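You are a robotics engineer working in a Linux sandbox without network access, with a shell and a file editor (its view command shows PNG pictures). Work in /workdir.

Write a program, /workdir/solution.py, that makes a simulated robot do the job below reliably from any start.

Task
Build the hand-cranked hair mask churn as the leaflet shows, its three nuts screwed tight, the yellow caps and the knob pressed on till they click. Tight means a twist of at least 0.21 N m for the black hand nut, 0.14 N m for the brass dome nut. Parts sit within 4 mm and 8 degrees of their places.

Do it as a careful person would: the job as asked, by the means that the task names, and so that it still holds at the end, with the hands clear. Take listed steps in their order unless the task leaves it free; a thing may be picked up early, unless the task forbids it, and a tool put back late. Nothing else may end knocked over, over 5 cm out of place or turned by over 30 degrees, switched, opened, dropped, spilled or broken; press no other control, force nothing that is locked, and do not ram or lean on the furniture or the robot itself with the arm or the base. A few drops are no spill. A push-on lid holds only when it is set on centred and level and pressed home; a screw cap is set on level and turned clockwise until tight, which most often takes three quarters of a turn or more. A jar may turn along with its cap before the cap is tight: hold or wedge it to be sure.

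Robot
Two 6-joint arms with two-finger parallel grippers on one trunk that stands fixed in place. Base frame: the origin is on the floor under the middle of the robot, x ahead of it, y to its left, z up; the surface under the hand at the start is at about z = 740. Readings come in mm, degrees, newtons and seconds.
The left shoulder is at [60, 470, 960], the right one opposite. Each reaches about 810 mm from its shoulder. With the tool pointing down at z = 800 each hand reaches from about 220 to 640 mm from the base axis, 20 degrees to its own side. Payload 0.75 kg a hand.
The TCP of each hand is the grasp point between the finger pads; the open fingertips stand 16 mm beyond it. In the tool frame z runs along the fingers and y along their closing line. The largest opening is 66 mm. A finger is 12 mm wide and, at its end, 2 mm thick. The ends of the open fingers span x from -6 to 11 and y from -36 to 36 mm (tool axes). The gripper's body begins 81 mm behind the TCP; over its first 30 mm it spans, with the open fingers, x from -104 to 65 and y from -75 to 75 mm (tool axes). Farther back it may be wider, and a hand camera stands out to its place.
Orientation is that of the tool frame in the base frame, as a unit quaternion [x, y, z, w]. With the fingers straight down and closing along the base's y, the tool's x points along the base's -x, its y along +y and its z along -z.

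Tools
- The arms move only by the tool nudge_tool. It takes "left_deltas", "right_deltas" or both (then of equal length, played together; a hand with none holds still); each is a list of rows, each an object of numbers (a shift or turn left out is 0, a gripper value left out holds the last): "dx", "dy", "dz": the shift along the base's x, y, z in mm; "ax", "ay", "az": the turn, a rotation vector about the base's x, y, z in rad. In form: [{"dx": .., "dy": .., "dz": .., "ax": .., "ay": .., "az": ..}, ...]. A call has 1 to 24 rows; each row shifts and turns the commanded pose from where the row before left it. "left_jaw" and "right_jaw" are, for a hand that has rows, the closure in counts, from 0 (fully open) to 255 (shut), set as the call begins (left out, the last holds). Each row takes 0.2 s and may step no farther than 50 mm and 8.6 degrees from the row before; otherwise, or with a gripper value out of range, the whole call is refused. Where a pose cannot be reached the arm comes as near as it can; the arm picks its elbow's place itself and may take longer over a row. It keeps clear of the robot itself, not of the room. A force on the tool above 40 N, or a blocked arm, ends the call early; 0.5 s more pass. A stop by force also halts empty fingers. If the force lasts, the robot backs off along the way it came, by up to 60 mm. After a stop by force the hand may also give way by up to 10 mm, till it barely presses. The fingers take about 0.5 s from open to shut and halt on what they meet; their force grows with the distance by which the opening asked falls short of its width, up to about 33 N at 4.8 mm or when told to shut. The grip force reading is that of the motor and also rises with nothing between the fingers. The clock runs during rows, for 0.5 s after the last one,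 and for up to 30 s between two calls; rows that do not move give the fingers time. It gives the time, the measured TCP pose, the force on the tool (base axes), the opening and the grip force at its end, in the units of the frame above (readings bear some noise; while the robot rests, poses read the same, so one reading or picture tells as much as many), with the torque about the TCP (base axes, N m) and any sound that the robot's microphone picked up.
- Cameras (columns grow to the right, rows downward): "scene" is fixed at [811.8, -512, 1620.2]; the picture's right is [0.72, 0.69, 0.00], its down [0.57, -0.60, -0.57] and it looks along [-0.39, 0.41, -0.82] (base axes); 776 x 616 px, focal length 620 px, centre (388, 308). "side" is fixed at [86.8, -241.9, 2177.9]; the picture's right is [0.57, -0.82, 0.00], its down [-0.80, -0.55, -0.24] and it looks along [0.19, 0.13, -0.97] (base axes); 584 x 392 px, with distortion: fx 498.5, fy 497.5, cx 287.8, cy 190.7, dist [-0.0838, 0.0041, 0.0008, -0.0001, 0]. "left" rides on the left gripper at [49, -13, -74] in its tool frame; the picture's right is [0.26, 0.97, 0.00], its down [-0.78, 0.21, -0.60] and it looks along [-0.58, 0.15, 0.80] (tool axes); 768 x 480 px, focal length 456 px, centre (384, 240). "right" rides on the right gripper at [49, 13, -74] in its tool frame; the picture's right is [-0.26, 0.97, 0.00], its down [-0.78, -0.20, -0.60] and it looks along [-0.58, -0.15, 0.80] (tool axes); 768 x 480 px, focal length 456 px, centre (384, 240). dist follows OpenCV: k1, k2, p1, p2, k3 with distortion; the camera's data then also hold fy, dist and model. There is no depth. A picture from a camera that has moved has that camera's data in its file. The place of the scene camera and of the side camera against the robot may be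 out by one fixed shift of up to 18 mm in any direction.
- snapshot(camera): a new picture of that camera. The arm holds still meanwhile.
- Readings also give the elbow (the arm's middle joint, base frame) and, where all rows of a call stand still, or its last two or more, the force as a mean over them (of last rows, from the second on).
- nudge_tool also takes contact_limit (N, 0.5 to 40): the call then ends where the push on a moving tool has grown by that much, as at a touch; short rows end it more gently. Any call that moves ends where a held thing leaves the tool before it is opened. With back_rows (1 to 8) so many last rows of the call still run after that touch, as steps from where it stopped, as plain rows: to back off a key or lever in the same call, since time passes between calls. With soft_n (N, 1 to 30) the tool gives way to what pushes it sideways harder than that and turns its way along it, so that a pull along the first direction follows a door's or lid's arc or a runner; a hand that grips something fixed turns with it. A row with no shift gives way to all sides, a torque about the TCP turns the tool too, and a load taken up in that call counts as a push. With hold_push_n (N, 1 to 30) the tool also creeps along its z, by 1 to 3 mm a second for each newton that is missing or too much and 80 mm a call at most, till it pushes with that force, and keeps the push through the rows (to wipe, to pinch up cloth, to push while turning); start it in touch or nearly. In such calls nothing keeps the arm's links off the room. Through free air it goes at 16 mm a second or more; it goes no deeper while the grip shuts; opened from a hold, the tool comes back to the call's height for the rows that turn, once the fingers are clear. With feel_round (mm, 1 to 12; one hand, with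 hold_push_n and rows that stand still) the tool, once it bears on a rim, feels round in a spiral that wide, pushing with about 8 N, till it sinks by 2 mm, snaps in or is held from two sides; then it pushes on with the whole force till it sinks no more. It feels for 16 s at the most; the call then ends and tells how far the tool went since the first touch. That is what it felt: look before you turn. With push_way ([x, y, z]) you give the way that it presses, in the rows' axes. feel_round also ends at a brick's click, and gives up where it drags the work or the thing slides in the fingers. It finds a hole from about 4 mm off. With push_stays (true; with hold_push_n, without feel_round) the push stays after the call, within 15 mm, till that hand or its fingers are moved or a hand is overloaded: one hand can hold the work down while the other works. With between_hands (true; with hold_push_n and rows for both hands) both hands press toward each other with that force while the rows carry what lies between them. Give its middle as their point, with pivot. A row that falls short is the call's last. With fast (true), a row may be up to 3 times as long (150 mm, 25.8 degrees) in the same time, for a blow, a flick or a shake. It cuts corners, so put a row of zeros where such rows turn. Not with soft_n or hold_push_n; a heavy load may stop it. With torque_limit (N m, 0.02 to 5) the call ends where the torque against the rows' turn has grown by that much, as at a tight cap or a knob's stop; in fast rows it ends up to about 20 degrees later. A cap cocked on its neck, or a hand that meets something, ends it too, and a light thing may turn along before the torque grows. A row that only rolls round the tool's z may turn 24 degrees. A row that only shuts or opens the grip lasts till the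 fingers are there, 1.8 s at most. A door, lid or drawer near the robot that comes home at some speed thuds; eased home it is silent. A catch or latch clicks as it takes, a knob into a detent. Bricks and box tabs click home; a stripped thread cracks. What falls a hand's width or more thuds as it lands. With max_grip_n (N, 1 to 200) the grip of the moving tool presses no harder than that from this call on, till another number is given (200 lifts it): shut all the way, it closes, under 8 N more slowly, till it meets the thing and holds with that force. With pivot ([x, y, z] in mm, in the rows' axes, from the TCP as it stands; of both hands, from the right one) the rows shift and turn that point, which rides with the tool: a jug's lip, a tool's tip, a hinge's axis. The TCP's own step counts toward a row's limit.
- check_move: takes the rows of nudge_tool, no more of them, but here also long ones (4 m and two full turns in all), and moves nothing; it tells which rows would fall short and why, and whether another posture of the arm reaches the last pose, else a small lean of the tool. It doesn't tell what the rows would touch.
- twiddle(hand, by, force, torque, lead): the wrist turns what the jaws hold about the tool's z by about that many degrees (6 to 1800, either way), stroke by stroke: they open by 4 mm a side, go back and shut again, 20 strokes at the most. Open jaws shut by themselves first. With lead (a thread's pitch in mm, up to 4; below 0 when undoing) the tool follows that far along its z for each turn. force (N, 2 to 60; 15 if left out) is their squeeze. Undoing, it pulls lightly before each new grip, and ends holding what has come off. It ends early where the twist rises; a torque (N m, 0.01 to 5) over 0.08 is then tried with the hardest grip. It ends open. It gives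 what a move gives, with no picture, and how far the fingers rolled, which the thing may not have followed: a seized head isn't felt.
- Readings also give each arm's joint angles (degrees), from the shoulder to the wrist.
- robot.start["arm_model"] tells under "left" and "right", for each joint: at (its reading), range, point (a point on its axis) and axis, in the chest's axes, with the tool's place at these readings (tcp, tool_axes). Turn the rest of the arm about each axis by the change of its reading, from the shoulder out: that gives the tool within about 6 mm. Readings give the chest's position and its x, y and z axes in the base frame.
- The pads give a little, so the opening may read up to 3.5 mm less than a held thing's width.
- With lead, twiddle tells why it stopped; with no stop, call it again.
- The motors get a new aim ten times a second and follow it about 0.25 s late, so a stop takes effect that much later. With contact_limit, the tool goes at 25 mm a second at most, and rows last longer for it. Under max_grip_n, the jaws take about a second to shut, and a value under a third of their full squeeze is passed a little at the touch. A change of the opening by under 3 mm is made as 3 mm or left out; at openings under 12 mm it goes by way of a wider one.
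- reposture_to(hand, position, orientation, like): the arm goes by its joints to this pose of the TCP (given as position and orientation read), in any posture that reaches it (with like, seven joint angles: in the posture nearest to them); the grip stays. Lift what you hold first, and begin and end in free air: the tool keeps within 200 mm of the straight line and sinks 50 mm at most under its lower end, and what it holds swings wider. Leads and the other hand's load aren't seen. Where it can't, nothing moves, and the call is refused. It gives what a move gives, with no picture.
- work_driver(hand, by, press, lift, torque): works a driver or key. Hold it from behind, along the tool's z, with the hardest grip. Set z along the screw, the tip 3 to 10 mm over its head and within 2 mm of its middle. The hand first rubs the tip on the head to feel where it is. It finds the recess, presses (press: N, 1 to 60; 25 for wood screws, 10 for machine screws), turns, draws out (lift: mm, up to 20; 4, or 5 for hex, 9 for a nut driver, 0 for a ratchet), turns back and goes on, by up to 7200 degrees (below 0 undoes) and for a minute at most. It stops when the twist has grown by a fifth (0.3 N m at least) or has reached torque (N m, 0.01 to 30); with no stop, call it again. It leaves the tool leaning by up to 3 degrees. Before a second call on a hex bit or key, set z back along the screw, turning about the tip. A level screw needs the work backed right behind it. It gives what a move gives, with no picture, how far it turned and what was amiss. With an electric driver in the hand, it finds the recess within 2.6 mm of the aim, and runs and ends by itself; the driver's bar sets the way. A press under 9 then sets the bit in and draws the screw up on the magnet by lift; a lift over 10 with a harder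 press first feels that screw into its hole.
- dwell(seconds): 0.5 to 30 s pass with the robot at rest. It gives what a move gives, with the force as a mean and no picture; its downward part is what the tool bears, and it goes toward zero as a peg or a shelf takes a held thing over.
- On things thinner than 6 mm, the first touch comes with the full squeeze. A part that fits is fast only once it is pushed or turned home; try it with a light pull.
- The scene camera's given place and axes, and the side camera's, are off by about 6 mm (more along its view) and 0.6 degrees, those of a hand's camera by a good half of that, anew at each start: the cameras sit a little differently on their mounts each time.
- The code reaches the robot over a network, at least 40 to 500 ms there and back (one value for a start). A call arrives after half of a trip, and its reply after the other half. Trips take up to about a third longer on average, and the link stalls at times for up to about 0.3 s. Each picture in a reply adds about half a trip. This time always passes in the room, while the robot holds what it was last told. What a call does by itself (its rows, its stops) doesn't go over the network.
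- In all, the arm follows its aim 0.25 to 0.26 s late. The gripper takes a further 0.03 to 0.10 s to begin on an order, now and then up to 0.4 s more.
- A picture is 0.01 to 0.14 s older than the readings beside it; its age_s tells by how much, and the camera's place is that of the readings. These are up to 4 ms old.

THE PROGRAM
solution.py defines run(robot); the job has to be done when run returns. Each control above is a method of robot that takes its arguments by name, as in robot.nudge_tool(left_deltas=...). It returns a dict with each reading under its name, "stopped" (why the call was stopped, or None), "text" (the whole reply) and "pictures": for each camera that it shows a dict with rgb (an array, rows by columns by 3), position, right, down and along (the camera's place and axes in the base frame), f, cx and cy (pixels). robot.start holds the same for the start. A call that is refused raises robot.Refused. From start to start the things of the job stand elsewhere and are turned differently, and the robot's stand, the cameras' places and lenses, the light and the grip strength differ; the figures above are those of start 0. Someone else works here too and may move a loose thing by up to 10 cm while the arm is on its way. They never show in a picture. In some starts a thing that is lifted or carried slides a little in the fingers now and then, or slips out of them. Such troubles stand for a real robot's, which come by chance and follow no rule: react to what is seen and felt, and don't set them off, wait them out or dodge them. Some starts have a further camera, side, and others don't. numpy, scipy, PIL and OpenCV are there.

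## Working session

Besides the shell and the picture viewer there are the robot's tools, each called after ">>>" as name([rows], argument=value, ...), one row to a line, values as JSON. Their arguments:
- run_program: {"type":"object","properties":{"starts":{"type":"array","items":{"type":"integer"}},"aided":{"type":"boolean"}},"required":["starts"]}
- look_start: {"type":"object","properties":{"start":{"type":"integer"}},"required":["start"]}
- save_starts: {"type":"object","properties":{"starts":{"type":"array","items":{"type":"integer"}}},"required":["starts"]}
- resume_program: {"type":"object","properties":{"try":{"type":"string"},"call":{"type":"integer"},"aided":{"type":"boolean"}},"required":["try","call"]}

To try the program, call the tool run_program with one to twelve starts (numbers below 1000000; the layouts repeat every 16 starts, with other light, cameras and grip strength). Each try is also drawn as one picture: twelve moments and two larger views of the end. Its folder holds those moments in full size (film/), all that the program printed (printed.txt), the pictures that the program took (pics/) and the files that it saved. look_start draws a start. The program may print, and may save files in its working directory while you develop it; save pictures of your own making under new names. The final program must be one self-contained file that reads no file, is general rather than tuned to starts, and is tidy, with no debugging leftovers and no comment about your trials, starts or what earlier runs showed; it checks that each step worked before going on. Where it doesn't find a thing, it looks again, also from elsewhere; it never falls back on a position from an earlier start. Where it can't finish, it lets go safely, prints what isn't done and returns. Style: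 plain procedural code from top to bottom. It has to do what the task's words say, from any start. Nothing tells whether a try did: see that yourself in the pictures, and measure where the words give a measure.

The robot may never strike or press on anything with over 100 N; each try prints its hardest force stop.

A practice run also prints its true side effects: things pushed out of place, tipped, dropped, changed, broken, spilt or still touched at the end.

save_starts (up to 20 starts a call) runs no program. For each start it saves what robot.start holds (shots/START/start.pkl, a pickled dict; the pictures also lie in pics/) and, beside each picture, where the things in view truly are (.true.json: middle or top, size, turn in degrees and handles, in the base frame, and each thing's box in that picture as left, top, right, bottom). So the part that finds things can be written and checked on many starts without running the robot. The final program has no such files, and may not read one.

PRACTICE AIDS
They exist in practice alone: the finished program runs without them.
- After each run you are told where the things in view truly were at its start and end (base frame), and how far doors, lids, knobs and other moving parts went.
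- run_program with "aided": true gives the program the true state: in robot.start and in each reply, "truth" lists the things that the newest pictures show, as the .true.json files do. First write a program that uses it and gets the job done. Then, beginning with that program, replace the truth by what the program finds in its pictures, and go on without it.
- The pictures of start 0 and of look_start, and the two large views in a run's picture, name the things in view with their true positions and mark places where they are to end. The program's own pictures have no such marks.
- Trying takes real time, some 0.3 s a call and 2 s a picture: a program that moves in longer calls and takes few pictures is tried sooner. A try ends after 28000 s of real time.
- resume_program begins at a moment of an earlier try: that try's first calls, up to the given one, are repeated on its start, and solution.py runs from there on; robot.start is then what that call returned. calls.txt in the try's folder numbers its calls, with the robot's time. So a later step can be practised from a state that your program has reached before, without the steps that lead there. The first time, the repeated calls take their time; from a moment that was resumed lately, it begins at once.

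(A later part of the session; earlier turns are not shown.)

```bash
cd /workdir; cat src/s3*.py src/s4*.py
```

```text
# ---------------------------------------------------------------- fitting shapes to pictures

def hidden(solids, P, eye):
    """Which of the points P the solids hide from the eye (all in their frame)."""
    D = eye - P
    D[np.abs(D) < 1e-9] = 1e-9
    out = np.zeros(len(P), bool)
    for s in solids:
        if 'rod' in s:
            continue
        ta = (s['z0'] + .15 + .7 * (s['foot'] or 0) - P[:, 2]) / D[:, 2]
        tb = (s['z1'] - .15 - .7 * (s['top'] or 0) - P[:, 2]) / D[:, 2]
        ta, tb = np.maximum(np.minimum(ta, tb), 0), np.minimum(np.maximum(ta, tb), 1)
        i = np.flatnonzero((tb > ta) & ~out)
        if not len(i):
            continue
        A, B = P[i, :2] + ta[i, None] * D[i, :2], P[i, :2] + tb[i, None] * D[i, :2]
        if 'mask' in s:
            Q = A[:, None] + np.linspace(0, 1, 11)[:, None] * (B - A)[:, None]
            Q = np.clip((Q - s['low']) * s['scale'] + .5, 0, np.array(s['mask'].shape[::-1]) - 1).astype(int)
            out[i] = s['mask'][Q[..., 1], Q[..., 0]].any(1)
        else:
            A, B = A - s['outline']['centre'], B - s['outline']['centre']
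            E = B - A
            t = np.clip(-(A * E).sum(1) / ((E * E).sum(1) + 1e-9), 0, 1)
            hit = norm(A + t[:, None] * E) < s['outline']['r'] - .15 - .3 * (s['top'] or 0)
            for hole in s['holes']:
                hit &= np.maximum(norm(A), norm(B)) > hole['r'] + .15
            out[i] = hit
    return out


def line_edge(a, b, outward):
    k = int(np.clip(norm(b - a) / 1.2, 1, 36))
    return np.c_[a + (np.arange(k)[:, None] + .5) / k * (b - a), np.tile(np.r_[unit(b - a), outward, 1], (k, 1))]


def rim_edge(outline, z, up, rounding, eye, side=1):
    """Edge points round the top (up = 1) or the underside (up = -1) of an outline, or of a hole (side = -1)."""
    p, n = outline['p'], outline['n'] * side
    rise = (eye[2] - z) * up
    a = np.arctan2(((p - eye[:2]) * n).sum(1) * np.sign(rise), abs(rise))
    zero = np.zeros(len(p))
    rows = np.c_[p - n * rounding * (1 - np.cos(a))[:, None], z - up * rounding * (1 - np.sin(a)),
                 -n[:, 1], n[:, 0], zero, n * np.cos(a)[:, None], up * np.sin(a), a > 0]
    return rows[a > 0] if rounding else rows


def edges(solids, eye):
    """The edges seen from the eye, in rows: point, tangent, direction out of the material, is it a contour, solid's number."""
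    found = []
    for number, s in enumerate(solids):
        rows = []
        if 'rod' in s:
            a, b = s['rod']
            side = unit(np.cross(b - a, eye - a)) * s['r']
            rows = [line_edge(a + d, b + d, d) for d in (side, -side)]
        else:
            o = s['outline']
            for z, up, rounding in ((s['z1'], 1, s['top']), (s['z0'], -1, s['foot'])):
                if rounding is not None:
                    rows.append(rim_edge(o, z, up, rounding, eye))
                    rows += [rim_edge(hole, z, up, 0, eye, -1) for hole in s['holes']]
            low, high = s['z0'] + (s['foot'] or 0), s['z1'] - (s['top'] or 0)
            if high - low > 2.5 and 'r' in o and norm(eye[:2] - o['centre']) > o['r']:
                d = eye[:2] - o['centre']
                for a in np.arctan2(d[1], d[0]) + np.array([-1, 1]) * np.arccos(o['r'] / norm(d)):
                    n = np.array([np.cos(a), np.sin(a), 0])
                    p = np.r_[o['centre'], 0] + o['r'] * n
                    rows.append(line_edge(p + low * UP, p + high * UP, n))
            elif high - low > 2.5 and len(o.get('corners', ())) == 4 and not s['top']:
                rows += [line_edge(np.r_[c, low], np.r_[c, high], np.r_[c, 0]) for c in o['corners']]
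        rows = np.vstack(rows or [np.zeros((0, 10))])
        found.append(np.c_[rows, np.full(len(rows), number)])
    found = np.vstack(found)
    return found[~hidden(solids, found[:, :3], eye)]


def project(view, points):
    Y = (points - view['T'][:3, 3]) @ view['T'][:3, :3]
    return Y[..., :2] / np.maximum(Y[..., 2:], 1) * view['f'] + view['centre']


def ray(view, pixel):
    d = (np.asarray(pixel) - view['centre']) / view['f']
    return np.concatenate([d, np.ones_like(d[..., :1])], -1) @ view['T'][:3, :3].T


def on_level(view, pixel, z):
    d, eye = ray(view, pixel), view['T'][:3, 3]
    return eye + d * (z - eye[2]) / np.minimum(d[..., 2:], -1e-3)


def in_picture(view, uv):
    height, width = view['free'].shape
    ok = (uv[:, 0] > 4) & (uv[:, 0] < width - 5) & (uv[:, 1] > 4) & (uv[:, 1] < height - 5)
    ok[ok] = view['free'][uv[ok, 1].astype(int), uv[ok, 0].astype(int)]
    return ok


def outline(view, part, others=()):
    """The edge points of a part that show in a view, with their pixels and outward normals in the picture."""
    eye, T = view['T'][:3, 3], part['T']
    E = edges(part['solids'], apply(inverse(T), eye))
    W = apply(T, E[:, :3])
    uv = project(view, W)
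    ok = in_picture(view, uv) & ((W - eye) @ view['T'][:3, 2] > 20)
    sight = unit(W - eye)
    for other in others:
        near = ok & (norm(np.cross(sight, middle(other) - eye)) < other['size'])
        if near.any() and other['T'] is not T:
            back = inverse(other['T'])
            ok[near] = ~hidden(other['solids'], apply(back, W[near]), apply(back, eye))
    E, W, uv = E[ok], W[ok], uv[ok]
    n = unit(project(view, W + .1 * E[:, 3:6] @ T[:3, :3].T) - uv)[:, ::-1] * [1, -1]
    n[((project(view, W + .1 * E[:, 6:9] @ T[:3, :3].T) - uv) * n).sum(1) < 0] *= -1
    return dict(points=W, uv=uv, n=n, contour=E[:, 9] > 0, solid=E[:, 10].astype(int))


def profiles(image, uv, n, span):
    """The colours along each normal, from -span to span pixels."""
    Q = uv[:, None] + np.arange(-span, span + 1.)[:, None] * n[:, None]
    total = 0
    for side in (-1.5, 0, 1.5):
        R = (Q + side * (n[:, ::-1] * [1, -1])[:, None]).astype(np.float32)
        total = total + cv2.remap(image, R[..., 0], R[..., 1], cv2.INTER_LINEAR, borderMode=cv2.BORDER_REPLICATE)
    return total / 3


def seek(view, line, reach):
    """For each edge point, the offset along its normal to the likeliest edge in the picture, and that edge's strength."""
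    span = int(2 * reach) + 3
    colours = profiles(view['image'], line['uv'], line['n'], span)
    step = (colours[:, 2:] - colours[:, :-2]) / (2 * colours.mean(1, keepdims=True) + 16)
    grey = step.mean(2, keepdims=True)
    g = np.sqrt(grey[..., 0] ** 2 + 5 * ((step - grey) ** 2).sum(2))
    offsets = np.arange(2 - span, span - 1)
    middle = g[:, 1:-1]
    peak = (middle >= g[:, 2:]) & (middle > g[:, :-2])
    k = np.argmax(peak * middle ** 2 / (middle ** 2 + .06 ** 2) * np.exp(-.5 * (offsets / reach) ** 2), 1)
    i = np.arange(len(k))
    a, b, c = g[i, k], g[i, k + 1], g[i, k + 2]
    return offsets[k] + np.clip((a - c) / np.minimum(2 * (a - 2 * b + c), -1e-6), -.5, .5), peak[i, k] * b * b / (b * b + .03 ** 2)


def edge_maps(view):
    """How clearly the picture has an edge at each pixel, for eight directions of its normal."""
    if 'maps' not in view:
        mix = np.float32([[1 / 3, 1 / 3, 1 / 3], [1.6, -1.6, 0], [.9, .9, -1.8]])
        image = cv2.transform(np.log(view['image'] + 8), mix)
        gx, gy = (cv2.Sobel(image, cv2.CV_32F, dx, 1 - dx, scale=1 / 8) for dx in (1, 0))
        xx, xy, yy = (gx * gx).sum(2), (gx * gy).sum(2), (gy * gy).sum(2)
        maps = [np.maximum(np.cos(a) * (xx - yy) + 2 * np.sin(a) * xy, 0) / (xx + yy + .03 ** 2) for a in np.arange(8) * np.pi / 4]
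        view['maps'] = np.float16([cv2.GaussianBlur(np.float32(m), (0, 0), 1.2) * view['free'] for m in maps])
    return view['maps']


def slide(view, line, reach):
    """The shift in the picture, up to reach pixels, that best lays an outline on edges, and how well it does."""
    maps = edge_maps(view)
    pick = slice(None, None, len(line['uv']) // 250 + 1)
    uv, n = np.round(line['uv'][pick]).astype(int), line['n'][pick]
    k = np.round(np.arctan2(n[:, 1], n[:, 0]) * 8 / np.pi).astype(int) % 8
    shifts = 2 * np.arange(-(int(reach) // 2), int(reach) // 2 + 1)
    u = np.clip(uv[:, :1] + shifts, 0, maps.shape[2] - 1)
    v = np.clip(uv[:, 1:] + shifts, 0, maps.shape[1] - 1)
    score = maps[k[:, None, None], v[:, :, None], u[:, None, :]].mean(0)
    j, i = np.unravel_index(score.argmax(), score.shape)
    return np.array([shifts[i], shifts[j]], float), score[j, i]


def sensitivity(view, line, about):
    """How far each edge point moves along its normal for a twist about a point."""
    R, n = view['T'][:3, :3], line['n']
    Y = (line['points'] - view['T'][:3, 3]) @ R
    pull = (np.c_[n, -(n * Y[:, :2]).sum(1) / Y[:, 2]] * view['f'] / Y[:, 2:]) @ R.T
    return np.c_[pull, np.cross(line['points'] - about, pull)]


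def fit(views, parts, about, spread, others=(), start=np.eye(4), reaches=(4, 3, 2, 1.5, 1.2)):
    """Moves a rigid group of parts onto the edges in the views.

    spread holds the uncertainty of the parts' poses as a twist about a point. Gives the motion, the share of the edge points
    that lie on an edge, their number, and the information on the twist.
    """
    prior = np.diag(np.asarray(spread, float) ** -2) if np.ndim(spread) == 1 else spread
    motion, share, count, information = start, 0., 0, np.zeros((6, 6))
    for reach in reaches:
        group = [moved(part, motion) for part in parts]
        centre = apply(motion, about)
        rows = []
        for view in views:
            for part in group:
                line = outline(view, part, [*group, *others])
                if len(line['uv']):
                    rows.append(np.c_[sensitivity(view, line, centre), np.transpose(seek(view, line, reach)), line['contour']])
        if not rows:
            return motion, 0., 0, information
        rows = np.vstack(rows)
        A, offset, strength, contour = rows[:, :6], rows[:, 6], rows[:, 7], rows[:, 8]
        so_far, x = untwist(motion, about), np.zeros(6)
        for _ in range(5):
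            weight = strength * (1 + contour) / (1 + ((offset - A @ x) / (.5 * reach)) ** 2) ** 2 / (2 * reach ** 2)
            information = A.T @ (A * weight[:, None])
            x = np.linalg.solve(information + prior, A.T @ (weight * offset) - prior @ so_far)
        motion = twist(x, centre) @ motion
        share = np.average(strength * np.exp(-.5 * (offset - A @ x) ** 2), weights=1 + contour)
        count = len(rows)
    return motion, share, count, information
# ---------------------------------------------------------------- arms

SIDE = {'left': 1, 'right': -1}
SHOULDER = {hand: np.array([60, 470. * side, 960]) for hand, side in SIDE.items()}
UPPER_ARM, FOREARM, HAND = np.array([59.55, 0, 300]), 300., 199.8
DOWN = np.diag([-1., 1, -1])
RUN_UP = np.array([.3, .9, .5, .4, .4, .3]) * DEG
MOUNT = {hand: pose(rot_z(165.1 * DEG * side) @ rot_y(36.6 * DEG) @ rot_z(-90 * DEG), [48.7, -12.8 * side, -74.4])
         for hand, side in SIDE.items()}
FINGER = np.array([[8.42, 0, 15.37], [8.32, 1.5, 15.77], [-1.33, -.15, 15], [-.79, 1.5, 14],
                   [18.12, 6.5, -38.07], [19.32, 25.3, -38.77], [-19.67, 4.9, -35.83], [-13.19, 19, -40.95]])
KNUCKLE = np.array([[x, y, z] for x, z in ((19, -38), (28.5, -49), (31.5, -60), (-24, -45), (-24, -75), (20, -72)) for y in (5, 34)])
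arms = {}


def chain(hand, q):
    """The tool's pose as the robot reckons it from joint angles q, with a point on each joint's axis and the axes."""
    waist = rot_z(q[0])
    upper = waist @ rot_y(q[1])
    fore = upper @ rot_y(q[2])
    rolled = fore @ rot_z(q[3])
    tool = rolled @ rot_y(q[4]) @ rot_z(q[5])
    elbow = SHOULDER[hand] + upper @ UPPER_ARM
    wrist = elbow + fore[:, 2] * FOREARM
    return (pose(tool, wrist + tool[:, 2] * HAND), np.array([SHOULDER[hand], SHOULDER[hand], elbow, wrist, wrist, wrist]),
            np.array([UP, waist[:, 1], waist[:, 1], fore[:, 2], rolled[:, 1], tool[:, 2]]))


def solve_chain(hand, T):
    """The joint angles for one pose or many, with the arm stretched out towards those that lie too far."""
    w = T[..., :3, 3] - T[..., :3, 2] * HAND - SHOULDER[hand]
    upper, crook = norm(UPPER_ARM), np.arctan2(UPPER_ARM[0], UPPER_ARM[2])
    bend = np.arccos(np.clip((norm(w) ** 2 - upper ** 2 - FOREARM ** 2) / (2 * upper * FOREARM), -1, 1))
    waist = np.arctan2(w[..., 1], w[..., 0])
    lift = np.arctan2(norm(w[..., :2]), w[..., 2]) - np.arctan2(FOREARM * np.sin(bend), upper + FOREARM * np.cos(bend)) - crook
    M = rot_y(-lift - bend - crook) @ rot_z(-waist) @ T[..., :3, :3]
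    return np.stack([waist, lift, bend + crook, np.arctan2(M[..., 1, 2], M[..., 0, 2]), lean(M),
                     np.arctan2(M[..., 2, 1], -M[..., 2, 0])], -1)


def set_errors(hand, errors):
    """An arm's error figures are six offsets of its joints' readings and a twist of its shoulder."""
    arms[hand].update(errors=errors, offsets=errors[:6], stand=twist(errors[6:], SHOULDER[hand]))


def tool_at(hand, q):
    """The tool's true pose at joint readings q."""
    return arms[hand]['stand'] @ chain(hand, q + arms[hand]['offsets'])[0]


def joints_for(hand, T):
    """The joint readings at which the tool truly is at T."""
    return solve_chain(hand, inverse(arms[hand]['stand']) @ T) - arms[hand]['offsets']


def note(reply):
    """Takes the readings of a reply in."""
    for hand, side in SIDE.items():
        read = chain(hand, np.delete(reply[hand + '_joint angles'], 2) * DEG * [-side, 1, 1, -side, 1, -side])[0]
        q = solve_chain(hand, shifted(read, (reply[hand + '_position'] - read[:3, 3]) / 2))
        arms[hand].update(q=q, T=tool_at(hand, q), width=reply[hand + '_width'], force=np.array(reply[hand + '_contact_force']))
    return reply


def row(step):
    return dict(zip(('dx', 'dy', 'dz', 'ax', 'ay', 'az'), map(float, step)))


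def send(rows, jaw=None, **options):
    """Plays the rows of one hand or both, up to a stop."""
    if jaw is not None:
        options.update({hand + '_jaw': int(np.clip(round(255 * (1 - jaw / 66)), 0, 255)) for hand in rows})
    for first in range(0, max(map(len, rows.values())), 24):
        reply = note(robot.nudge_tool(**{hand + '_deltas': rows[hand][first:first + 24] for hand in rows}, **options))
        if reply['stopped']:
            for hand in rows:
                arms[hand]['slack'] = np.zeros(6)
            break
    return reply


def set_jaw(hand, width, **options):
    return send({hand: [row([0])]}, jaw=width, **options)


def friction(hand, q):
    """How far each joint trails its aim; at the shoulder that grows with the reach."""
    wrist = chain(hand, q)[1][3]
    return np.array([.15, .1 + .0016 * norm((wrist - SHOULDER[hand])[:2]), .42, .18, .25, .1]) * DEG


def rows_along(hand, path, pace):
    """The rows that lead an arm through a list of joint readings, each joint's aim ahead by what its friction takes."""
    q, slack = arms[hand]['q'], arms[hand]['slack']
    aim, lead, rows = chain(hand, q + slack)[0], np.clip(slack / friction(hand, q), -1, 1), []
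    for goal in path:
        travel = norm(tool_at(hand, goal)[:3, 3] - tool_at(hand, q)[:3, 3])
        count = int(max(travel / pace, np.abs((goal - q) * [1, 1, 1, 1, 1, .7]).sum() / (7.5 * DEG))) + 1
        step = (goal - q) / count
        for _ in range(count):
            q, lead = q + step, np.clip(lead + step / (.08 * DEG), -1, 1)
            T = chain(hand, q + friction(hand, q) * lead)[0]
            move = np.r_[T[:3, 3] - aim[:3, 3], turn_vector(T[:3, :3] @ aim[:3, :3].T)]
            pieces = int(max(norm(move[:3]) / 48, norm(move[3:]) / (8.4 * DEG))) + 1
            rows += [row(move / pieces)] * pieces
            aim = T
    return rows, friction(hand, q) * lead


def follow(paths, pace=30., rest=0, touching=False, **options):
    """Leads one arm or both along paths of joint readings, and keeps track of how far their aims lie from where they are."""
    plans = {hand: rows_along(hand, path, pace) for hand, path in paths.items()}
    length = max(len(rows) for rows, _ in plans.values()) + rest
    for hand, (_, lead) in plans.items():
        arms[hand]['slack'] = lead
    reply = send({hand: rows + [row([0])] * (length - len(rows)) for hand, (rows, _) in plans.items()}, **options)
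    if touching and not reply['stopped']:
        for hand, path in paths.items():
            arms[hand]['slack'] = arms[hand]['slack'] + path[-1] - arms[hand]['q']
    return reply


def straight(hand, start, end, step=25.):
    """Joint angles along the straight way between two poses."""
    move = untwist(end @ inverse(start), start[:3, 3])
    count = int(max(norm(move[:3]) / step, norm(move[3:]) / (7 * DEG))) + 1
    return [joints_for(hand, twist(move * k / count, start[:3, 3]) @ start) for k in range(1, count + 1)]


def go(hand, T, **options):
    return follow({hand: straight(hand, arms[hand]['T'], T)}, **options)


def nudge(hand, way, **options):
    return go(hand, shifted(arms[hand]['T'], way), **options)


def line_up(hand, T, way, point, within, **options):
    """Brings the tool to T, with each joint's friction taken up in the sense in which it turns to go on along a way.

    It comes again while a point of the tool lies farther than within from its line.
    """
    q = joints_for(hand, T)
    start = q - RUN_UP * np.sign(joints_for(hand, shifted(T, 10 * way)) - q)
    for _ in range(4):
        path = straight(hand, arms[hand]['T'], tool_at(hand, start)) + [start, (start + q) / 2, q]
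        if follow({hand: path}, pace=16, **options)['stopped']:
            raise Trouble(f'the {hand} hand met something')
        miss = apply(T, point) - apply(arms[hand]['T'], point)
        if norm(np.cross(miss, way)) < within and abs(miss @ way) < 3:
            break


def finger_corners(corners, width):
    return [(corners + [0, width / 2, 0]) * [1, side, 1] for side in (-1, 1)]


def look(hand):
    return make_view(hand, robot.snapshot(camera=hand)['pictures'][hand])


def make_view(hand, picture):
    arm = arms[hand]
    view = dict(image=cv2.GaussianBlur(np.float32(picture['rgb']), (0, 0), .8), f=picture['f'], hand=hand, q=arm['q'],
                centre=np.array([picture['cx'] - .5, picture['cy'] - .5]), tool=arm['T'], T=arm['T'] @ arm['mount'])
    mask_fingers(view, arm['width'])
    return view


def mask_fingers(view, width):
    """Marks the pixels of a view that the fingers leave free."""
    covered = np.zeros(view['image'].shape[:2], np.uint8)
    for corners in finger_corners(FINGER, width) + finger_corners(KNUCKLE, width):
        cv2.fillConvexPoly(covered, cv2.convexHull(np.int32(project(view, apply(view['tool'], corners)))), 1)
    view['free'] = cv2.dilate(covered, np.ones((9, 9))) == 0


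def measure_mount(hand, views):
    """Finds where the camera sits on the hand from the outlines of the open fingers."""
    image = np.max([view['image'] for view in views], 0)
    view = dict(image=image, f=views[0]['f'], centre=views[0]['centre'], T=MOUNT[hand], free=np.ones(image.shape[:2], bool))
    spread, t = np.array([2.5, 2.5, 2.5, .005, .005, .005]), np.linspace(.03, .97, 24)[:, None]
    for reach in (14, 10, 7, 5, 3, 2, 1.5, 1.5):
        parts = []
        for corners in finger_corners(FINGER, 66):
            uv = project(view, corners)
            hull = cv2.convexHull(np.float32(uv), returnPoints=False)[:, 0]
            for a, b in zip(hull, np.roll(hull, -1)):
                if min(a, b) < 4:
                    points = (corners[a] + t * (corners[b] - corners[a]))[::1 if norm(uv[b] - uv[a]) > 20 else 8]
                    parts.append(np.c_[points, np.tile(unit(uv[b] - uv[a])[::-1] * [1, -1], (len(points), 1))])
        parts = np.vstack(parts)
        parts = parts[in_picture(view, project(view, parts[:, :3])) & (parts[:, 2] > -22)]
        line = dict(points=parts[:, :3], uv=project(view, parts[:, :3]), n=parts[:, 3:])
        span = int(2 * reach) + 2
        grey = profiles(image, line['uv'], line['n'], span).mean(2)
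        rise = np.maximum(grey[:, 2:] - grey[:, :-2], 0) ** 3 / (grey[:, :-2] + 8) + 1e-9
        offset = rise @ np.arange(1 - span, span) / rise.sum(1)
        eye = view['T'][:3, 3]
        A, so_far, x = -sensitivity(view, line, eye), untwist(view['T'] @ inverse(MOUNT[hand]), MOUNT[hand][:3, 3]), np.zeros(6)
        for _ in range(5):
            weight = 1 / (1 + ((offset - A @ x) / (.5 * reach)) ** 2)
            x = np.linalg.solve(A.T @ (A * weight[:, None]) + np.diag(spread ** -2), A.T @ (weight * offset) - so_far / spread ** 2)
        view['T'] = twist(x, eye) @ view['T']
    arms[hand]['mount'] = view['T']
    return np.median(np.abs(offset - A @ x))


def start_arms():
    for hand in SIDE:
        arms[hand] = dict(mount=MOUNT[hand], slack=np.zeros(6), cast=np.zeros(2), held=None)
        set_errors(hand, np.zeros(12))
    note(robot.start)
```

```bash
cd /workdir; cat src/s5*.py src/s6*.py
```

```text
# ---------------------------------------------------------------- calibrating the arms

TABLE, MAT = 740., 748.
FLAT = np.array([30, 30, .05, .0005, .0005, .1])
ERROR_SPREAD = np.r_[np.array([.7, .5, .5, 2.2, 1.5, 2.5]) * DEG, 4, 2.5, 1.7, .005, .006, .003]
VIEW_SPREAD = np.array([.4, .4, .4, .001, .001, .001])


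def aim_view(view, residue=np.zeros(6)):
    """Sets a view's pose from its joint readings and the arm's present error figures."""
    view['tool'] = tool_at(view['hand'], view['q'])
    T = view['tool'] @ arms[view['hand']]['mount']
    view['T'] = twist(residue, T[:3, 3]) @ T


def calibrate(views, parts, reaches):
    """Adjusts the arms' error figures and the places of flat-standing parts till the outlines lie on the edges in all views."""
    first_view = 24 + 6 * len(parts)
    spread = np.concatenate([ERROR_SPREAD] * 2 + [FLAT] * len(parts) + [VIEW_SPREAD] * len(views))
    x = np.r_[arms['left']['errors'], arms['right']['errors'], np.zeros(len(spread) - 24)]
    for reach in reaches:
        H, g = np.diag(spread ** -2), -x / spread ** 2
        for j, view in enumerate(views):
            hand, eye = view['hand'], view['T'][:3, 3]
            _, points, axes = chain(hand, view['q'] + arms[hand]['offsets'])
            points, axes = np.vstack([points, [SHOULDER[hand]] * 3]), np.vstack([axes, np.eye(3)])
            carry = np.insert(np.c_[np.cross(axes, eye - points), axes], [6] * 3, np.eye(3, 6), 0).T
            for i, part in enumerate(parts):
                line = outline(view, part, parts)
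                if len(line['uv']) > 10:
                    offset, strength = seek(view, line, reach)
                    by_camera = -sensitivity(view, line, eye)
                    A = np.c_[by_camera @ carry, sensitivity(view, line, part['T'][:3, 3]), by_camera]
                    weight = strength * (1 + line['contour']) / (1 + (offset / reach) ** 2) ** 2 / (2 * reach ** 2)
                    k = np.r_[np.arange(12) + 12 * (hand == 'right'), np.arange(6) + 24 + 6 * i, np.arange(6) + first_view + 6 * j]
                    H[np.ix_(k, k)] += A.T @ (A * weight[:, None])
                    g[k] += A.T @ (weight * offset)
        step = np.linalg.solve(H, g)
        x += step
        set_errors('left', x[:12].copy())
        set_errors('right', x[12:24].copy())
        for part, change in zip(parts, step[24:].reshape(-1, 6)):
            part['T'] = twist(change, part['T'][:3, 3]) @ part['T']
        for view, residue in zip(views, x[first_view:].reshape(-1, 6)):
            aim_view(view, residue)
            view['residue'] = residue
# ---------------------------------------------------------------- finding the parts

# A colour is log(red / green), log(green / blue) and log(brightness / the picture's median), each with its spread.
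COLOURS = dict(mat=((0, .23, 0), (.06, .07, .6)), green=((-.29, .33, -.3), (.1, .09, .6)), blue=((-.3, -.27, -.3), (.16, .17, .7)),
               red=((1.15, .26, -.7), (.35, .2, .8)), yellow=((.31, 1.4, -.2), (.1, .3, .6)), brass=((.35, 1.2, -.5), (.12, .35, .7)),
               brown=((.55, .6, -.6), (.13, .17, .6)), black=((.05, .15, -1.1), (.09, .15, .35)),
               white=((.09, .17, .4), (.04, .05, .3)), cream=((.11, .23, 0), (.04, .08, .6)), steel=((.07, .22, 0), (.1, .12, .8)))
CELL = 4.
GRID = np.stack(np.meshgrid(np.arange(200, 760, CELL), np.arange(-700, 640, CELL), indexing='ij'), -1)
things = {}


def coloured(view, colour):
    """How well each pixel has a colour; steel has to show edges that cross as well."""
    if colour not in view:
        logs = np.log(view['image'] + 6)
        grey = logs.mean(2)
        tint = np.dstack([logs[..., :2] - logs[..., 1:] - arms[view['hand']]['cast'], grey - np.median(grey[view['free']])])
        mean, spread = np.float32(COLOURS[colour])
        likeness = np.exp(-.5 * (((tint - mean) / spread) ** 2).sum(2))
        if colour == 'steel':
            corners = cv2.cornerMinEigenVal(cv2.GaussianBlur(grey, (0, 0), 1), 13)
            likeness = np.minimum(2.5 * cv2.GaussianBlur(likeness, (0, 0), 3), 1) * corners / (corners + 6e-4)
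        view[colour] = np.float16(likeness)
    return np.float32(view[colour])


def measure_cast(hand, views):
    """Finds a camera's colour cast from the mat."""
    logs = np.log(np.vstack([view['image'][view['free']][::50] for view in views]) + 6)
    tints, cast = logs[:, :2] - logs[:, 1:] - COLOURS['mat'][0][:2], np.zeros(2)
    for width in (.1, .07, .05, .04):
        cast = np.median(tints[norm(tints - cast) < width], 0)
    arms[hand]['cast'] = np.float32(cast)


def floor(points):
    """The height of the mat or the table under some points."""
    if 'mat' not in things:
        return np.full(np.shape(points)[:-1], MAT)
    mat = things['mat']
    inside = np.abs((points[..., :2] - mat['T'][:2, 3]) @ mat['T'][:2, :2]) < mat['skin'][:, :2].max(0) - .7
    return np.where(inside.all(-1), MAT, TABLE)


def on_table(points):
    """Which points lie on the part of the table that is round the mat and in front of the leaflet."""
    x, y = np.moveaxis(points[..., :2] - things['mat']['T'][:2, 3], -1, 0)
    return (x > -210) & (x < np.where(np.abs(y) < 290, 180, 230)) & (y > -600) & (y < 520)


def settled(part, R, xy):
    """A part with its middle over xy, turned by R and lowered onto what lies beneath."""
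    T = pose(R, np.r_[xy[:2], 0] - R @ part['middle'])
    skin = apply(T, part['skin'])
    lift = (floor(skin) - skin[:, 2]).max() + {'bridge': 8, 'mat': -8}.get(part['name'], 0)
    return dict(part, T=shifted(T, UP * lift))


def attitudes(part):
    """The ways in which a part can rest on level ground."""
    found = []
    for tilt in part['rests']:
        period = 360 / part['teeth'] if 'teeth' in part else part['period'] if tilt in (0, 180) else 360
        count = int(period * DEG * min(part['size'], 150) / 5) + 1
        found += [rot_z(k * period * DEG / count) @ rot_y(tilt * DEG) @ rot_z(45 * DEG * (tilt == 90)) for k in range(count)]
    return found


def slopes(part, xy):
    """The tilts that the mat's edge may give a part near xy."""
    found = [np.eye(3)]
    if 'mat' in things and part['size'] < 60:
        mat = things['mat']
        local = (xy - mat['T'][:2, 3]) @ mat['T'][:2, :2]
        beyond = np.abs(local) - mat['skin'][:, :2].max(0)
        axis = np.argmax(beyond)
        if abs(beyond[axis]) < part['size']:
            along = np.cross(UP, mat['T'][:3, axis] * np.sign(local[axis]))
            found += [turn(along * share * min(8 / part['size'], .6)) for share in (.6, 1.1)]
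    return found


def uncovered(view, parts):
    """The pixels of a view that neither the fingers nor some parts cover."""
    free = np.uint8(view['free'])
    for part in parts:
        for s in part['solids']:
            if 'outline' in s and part['name'] != 'mat':
                rim = s['outline'].get('corners', s['outline']['p'][::3])
                points = apply(part['T'], np.vstack([np.c_[rim, np.full(len(rim), z)] for z in (s['z0'], s['z1'])]))
                if ((points - view['T'][:3, 3]) @ view['T'][:3, 2]).min() > 10:
                    hull = cv2.convexHull(np.int32(project(view, points)))
                    cv2.polylines(cv2.fillConvexPoly(free, hull, 0), [hull], True, 0, 11)
    return free


def top_view(views, colour, height, others):
    """How well the views agree on a colour at each cell of the grid, at a height above the floor."""
    points = np.dstack([GRID, floor(GRID) + height])
    total, weights = 0, .05
    for view in views:
        uv = np.float32(project(view, points))
        weight = (300 / norm(points - view['T'][:3, 3])) ** 4 * cv2.remap(uncovered(view, others), uv, None, cv2.INTER_NEAREST)
        total = total + weight * cv2.remap(cv2.blur(coloured(view, colour), (5, 5)), uv, None, cv2.INTER_LINEAR)
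        weights = weights + weight
    return np.float32(total / weights)


def stencil(part, R):
    """A filter that answers where a part's footprint stands out from its surroundings."""
    corners = (part['skin'] - part['middle']) @ R.T
    half = int(norm(corners[:, :2]).max() / CELL) + 4
    inside = np.zeros((2 * half + 1,) * 2, np.float32)
    cv2.fillConvexPoly(inside, cv2.convexHull(np.int32(np.round(corners[:, 1::-1] / CELL + half))), 1)
    around = cv2.dilate(inside, np.ones((7, 7))) - inside
    return inside / inside.sum() - .7 * around / around.sum()


def candidates(views, part, others, count, allowed):
    """The likeliest places of a kind of part, each with the attitudes that suit it."""
    height = {'mat': 0, 'base': 16, 'bridge': 16, 'big gear': 12, 'bar': 11, 'paddle': 20, 'crank': 8, 'pot': 10}.get(part['name'], part['height'] * .6)
    evidence = top_view(views, part['colour'], height, others)
    ways = attitudes(part)
    scores = np.array([cv2.filter2D(evidence, -1, stencil(part, R), borderType=cv2.BORDER_CONSTANT) for R in ways])
    best = scores.max(0) * allowed
    found = []
    while len(found) < count and best.max() > max(.02, .2 * scores.max()):
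        i, j = np.unravel_index(best.argmax(), best.shape)
        near = scores[:, max(i - 2, 0):i + 3, max(j - 2, 0):j + 3].max((1, 2))
        margin = .97 if part['size'] > 100 else .6
        found.append((GRID[i, j], [R for R, score in zip(ways, near) if score >= margin * best[i, j]]))
        best[norm(GRID - GRID[i, j]) < max(20, .7 * part['size'])] = 0
    return found


def glide(views, part, others, reach):
    """Shifts a part over the table, by up to reach, to where its outline lies best on edges; gives it with that score."""
    steps = np.arange(-reach, reach + .1, 1.5)
    shifts = np.stack(np.meshgrid(steps, steps, [0.]), -1).reshape(-1, 3)
    total, count = 0, 20
    for view in views:
        line = outline(view, part, others)
        pick = slice(None, None, len(line['uv']) // 120 + 1)
        k = np.round(np.arctan2(line['n'][pick, 1], line['n'][pick, 0]) * 8 / np.pi).astype(int) % 8
        uv = line['uv'][pick, None] + project(view, middle(part) + shifts) - project(view, middle(part))
        uv = np.clip(uv + .5, 0, np.array(view['free'].shape[::-1]) - 1).astype(int)
        total, count = total + edge_maps(view)[k[:, None], uv[..., 1], uv[..., 0]].sum(0, float), count + len(k)
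    return total.max() / count, dict(part, T=shifted(part['T'], shifts[total.argmax()]))


def best_views(views, point, count):
    def rank(view):
        return norm(point - view['T'][:3, 3]) / (.01 + in_picture(view, project(view, point + 15 * np.r_[np.eye(3), -np.eye(3)])).mean() ** 3)
    return [view for view in sorted(views, key=rank)[:count] if in_picture(view, project(view, point[None]))[0]]


def colour_share(views, part, others):
    """How much of a part's outline has the part's colour on its inside."""
    values = [0.]
    for view in views:
        line = outline(view, part, others)
        pick = line['contour'] & ~np.array([s['steel'] for s in part['solids']])[line['solid']]
        uv = (line['uv'] - 2.5 * line['n'] + .5)[pick].astype(int)
        values += list(coloured(view, part['colour'])[uv[:, 1], uv[:, 0]])
    return np.mean(values)


def refined(views, part, others, spread, reaches=(4, 3, 2, 1.5, 1.2)):
    motion, share, _, _ = fit(views, [part], middle(part), spread, others, reaches=reaches)
    return dict(moved(part, motion), share=share)


def identify(views, part, xy, ways, others):
    """The pose near xy in which a kind of part fits the views best."""
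    large = part['size'] > 100
    views = best_views(views, np.r_[xy, MAT + 10], 6 if large else 4)
    if not views:
        return dict(part, score=0)
    tilts = slopes(part, xy)
    guesses = sorted((glide(views[:3], settled(part, tilt @ R, xy), others, {'pot': 36, 'base': 15, 'bridge': 15, 'paddle': 15}.get(part['name'], 9)) for R in ways for tilt in tilts),
                     key=lambda guess: -guess[0])
    give = .12 if len(tilts) > 1 else .01
    spread = [4, 4, .3 + 10 * give, give, give, .1]
    fits = [refined(views, settled(guess, guess['T'][:3, :3], middle(guess)), others, spread) for _, guess in guesses[:4]]
    best = max(fits, key=lambda guess: guess['share'])
    if 'teeth' in part:
        turns = np.arange(0, part['period'], 360 / part['teeth']) * DEG
        fits = [refined(views, dict(best, T=best['T'] @ at(0, 0, 0, a)), others, spread, (1.2,)) for a in turns]
        best = max(fits, key=lambda guess: guess['share'])
    return dict(best, score=best['share'] * min(1, colour_share(views, best, others) / .3), cs=colour_share(views, best, others))


def find(views, part, others, count=1, within=True):
    """Up to count parts of a kind that the views show apart from the others, the best first."""
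    allowed = within & on_table(GRID)
    for other in others:
        if other['name'] != 'mat':
            corners = cv2.convexHull(np.int32((apply(other['T'], other['skin'])[:, 1::-1] - GRID[0, 0, ::-1]) / CELL + .5))
            allowed = allowed & (cv2.fillConvexPoly(np.zeros(allowed.shape, np.uint8), corners, 1) == 0)
    tries = count + (4 if part['colour'] == 'steel' else 2 if part['size'] < 100 else 1)
    fits = [identify(views, part, xy, ways, others) for xy, ways in candidates(views, part, others, tries, allowed)]
    found = []
    for guess in sorted(fits, key=lambda guess: -guess['score']):
        if guess['score'] > .1 and all(norm(middle(guess) - middle(other)) > 18 for other in found):
            found.append(guess)
    return found


def find_mat(views):
    """Finds the mat, and with it a first calibration of both arms."""
    xy, ways = candidates(views, KINDS['mat'], [], 1, True)[0]
    mat = settled(KINDS['mat'], ways[len(ways) // 2], xy)
    masks = [cv2.morphologyEx(cv2.blur(coloured(view, 'mat'), (3, 3)), cv2.MORPH_CLOSE, np.ones((41, 41))) for view in views]
    calibrate([dict(view, image=cv2.merge([100 + 100 * mask] * 3)) for view, mask in zip(views, masks)], [mat],
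              (50, 40, 30, 25, 20, 16, 12, 9, 7, 5))
    for view in views:
        aim_view(view)
    calibrate(views, [mat], (5, 4, 3))
    return mat


def find_all(views, names):
    """Enters the parts of some kinds in things, the clearest first."""
    for least in (.55, .4):
        wanted = [KINDS[name] for name in names if len(of_kind(name)) < KINDS[name]['count']]
        fits = [guess for part in wanted for guess in find(views, part, list(things.values()), part['count'] - len(of_kind(part['name'])))]
        for guess in sorted(fits, key=lambda guess: -guess['score']):
            count = len(of_kind(guess['name']))
            if guess['score'] > least and count < guess['count'] and all(norm(middle(guess) - middle(p)) > 18 or p['size'] > 100 for p in things.values()):
                things[guess['name'] + ' 2' * count] = guess


def of_kind(name):
    return [part for part in things.values() if part['name'] == name]
```

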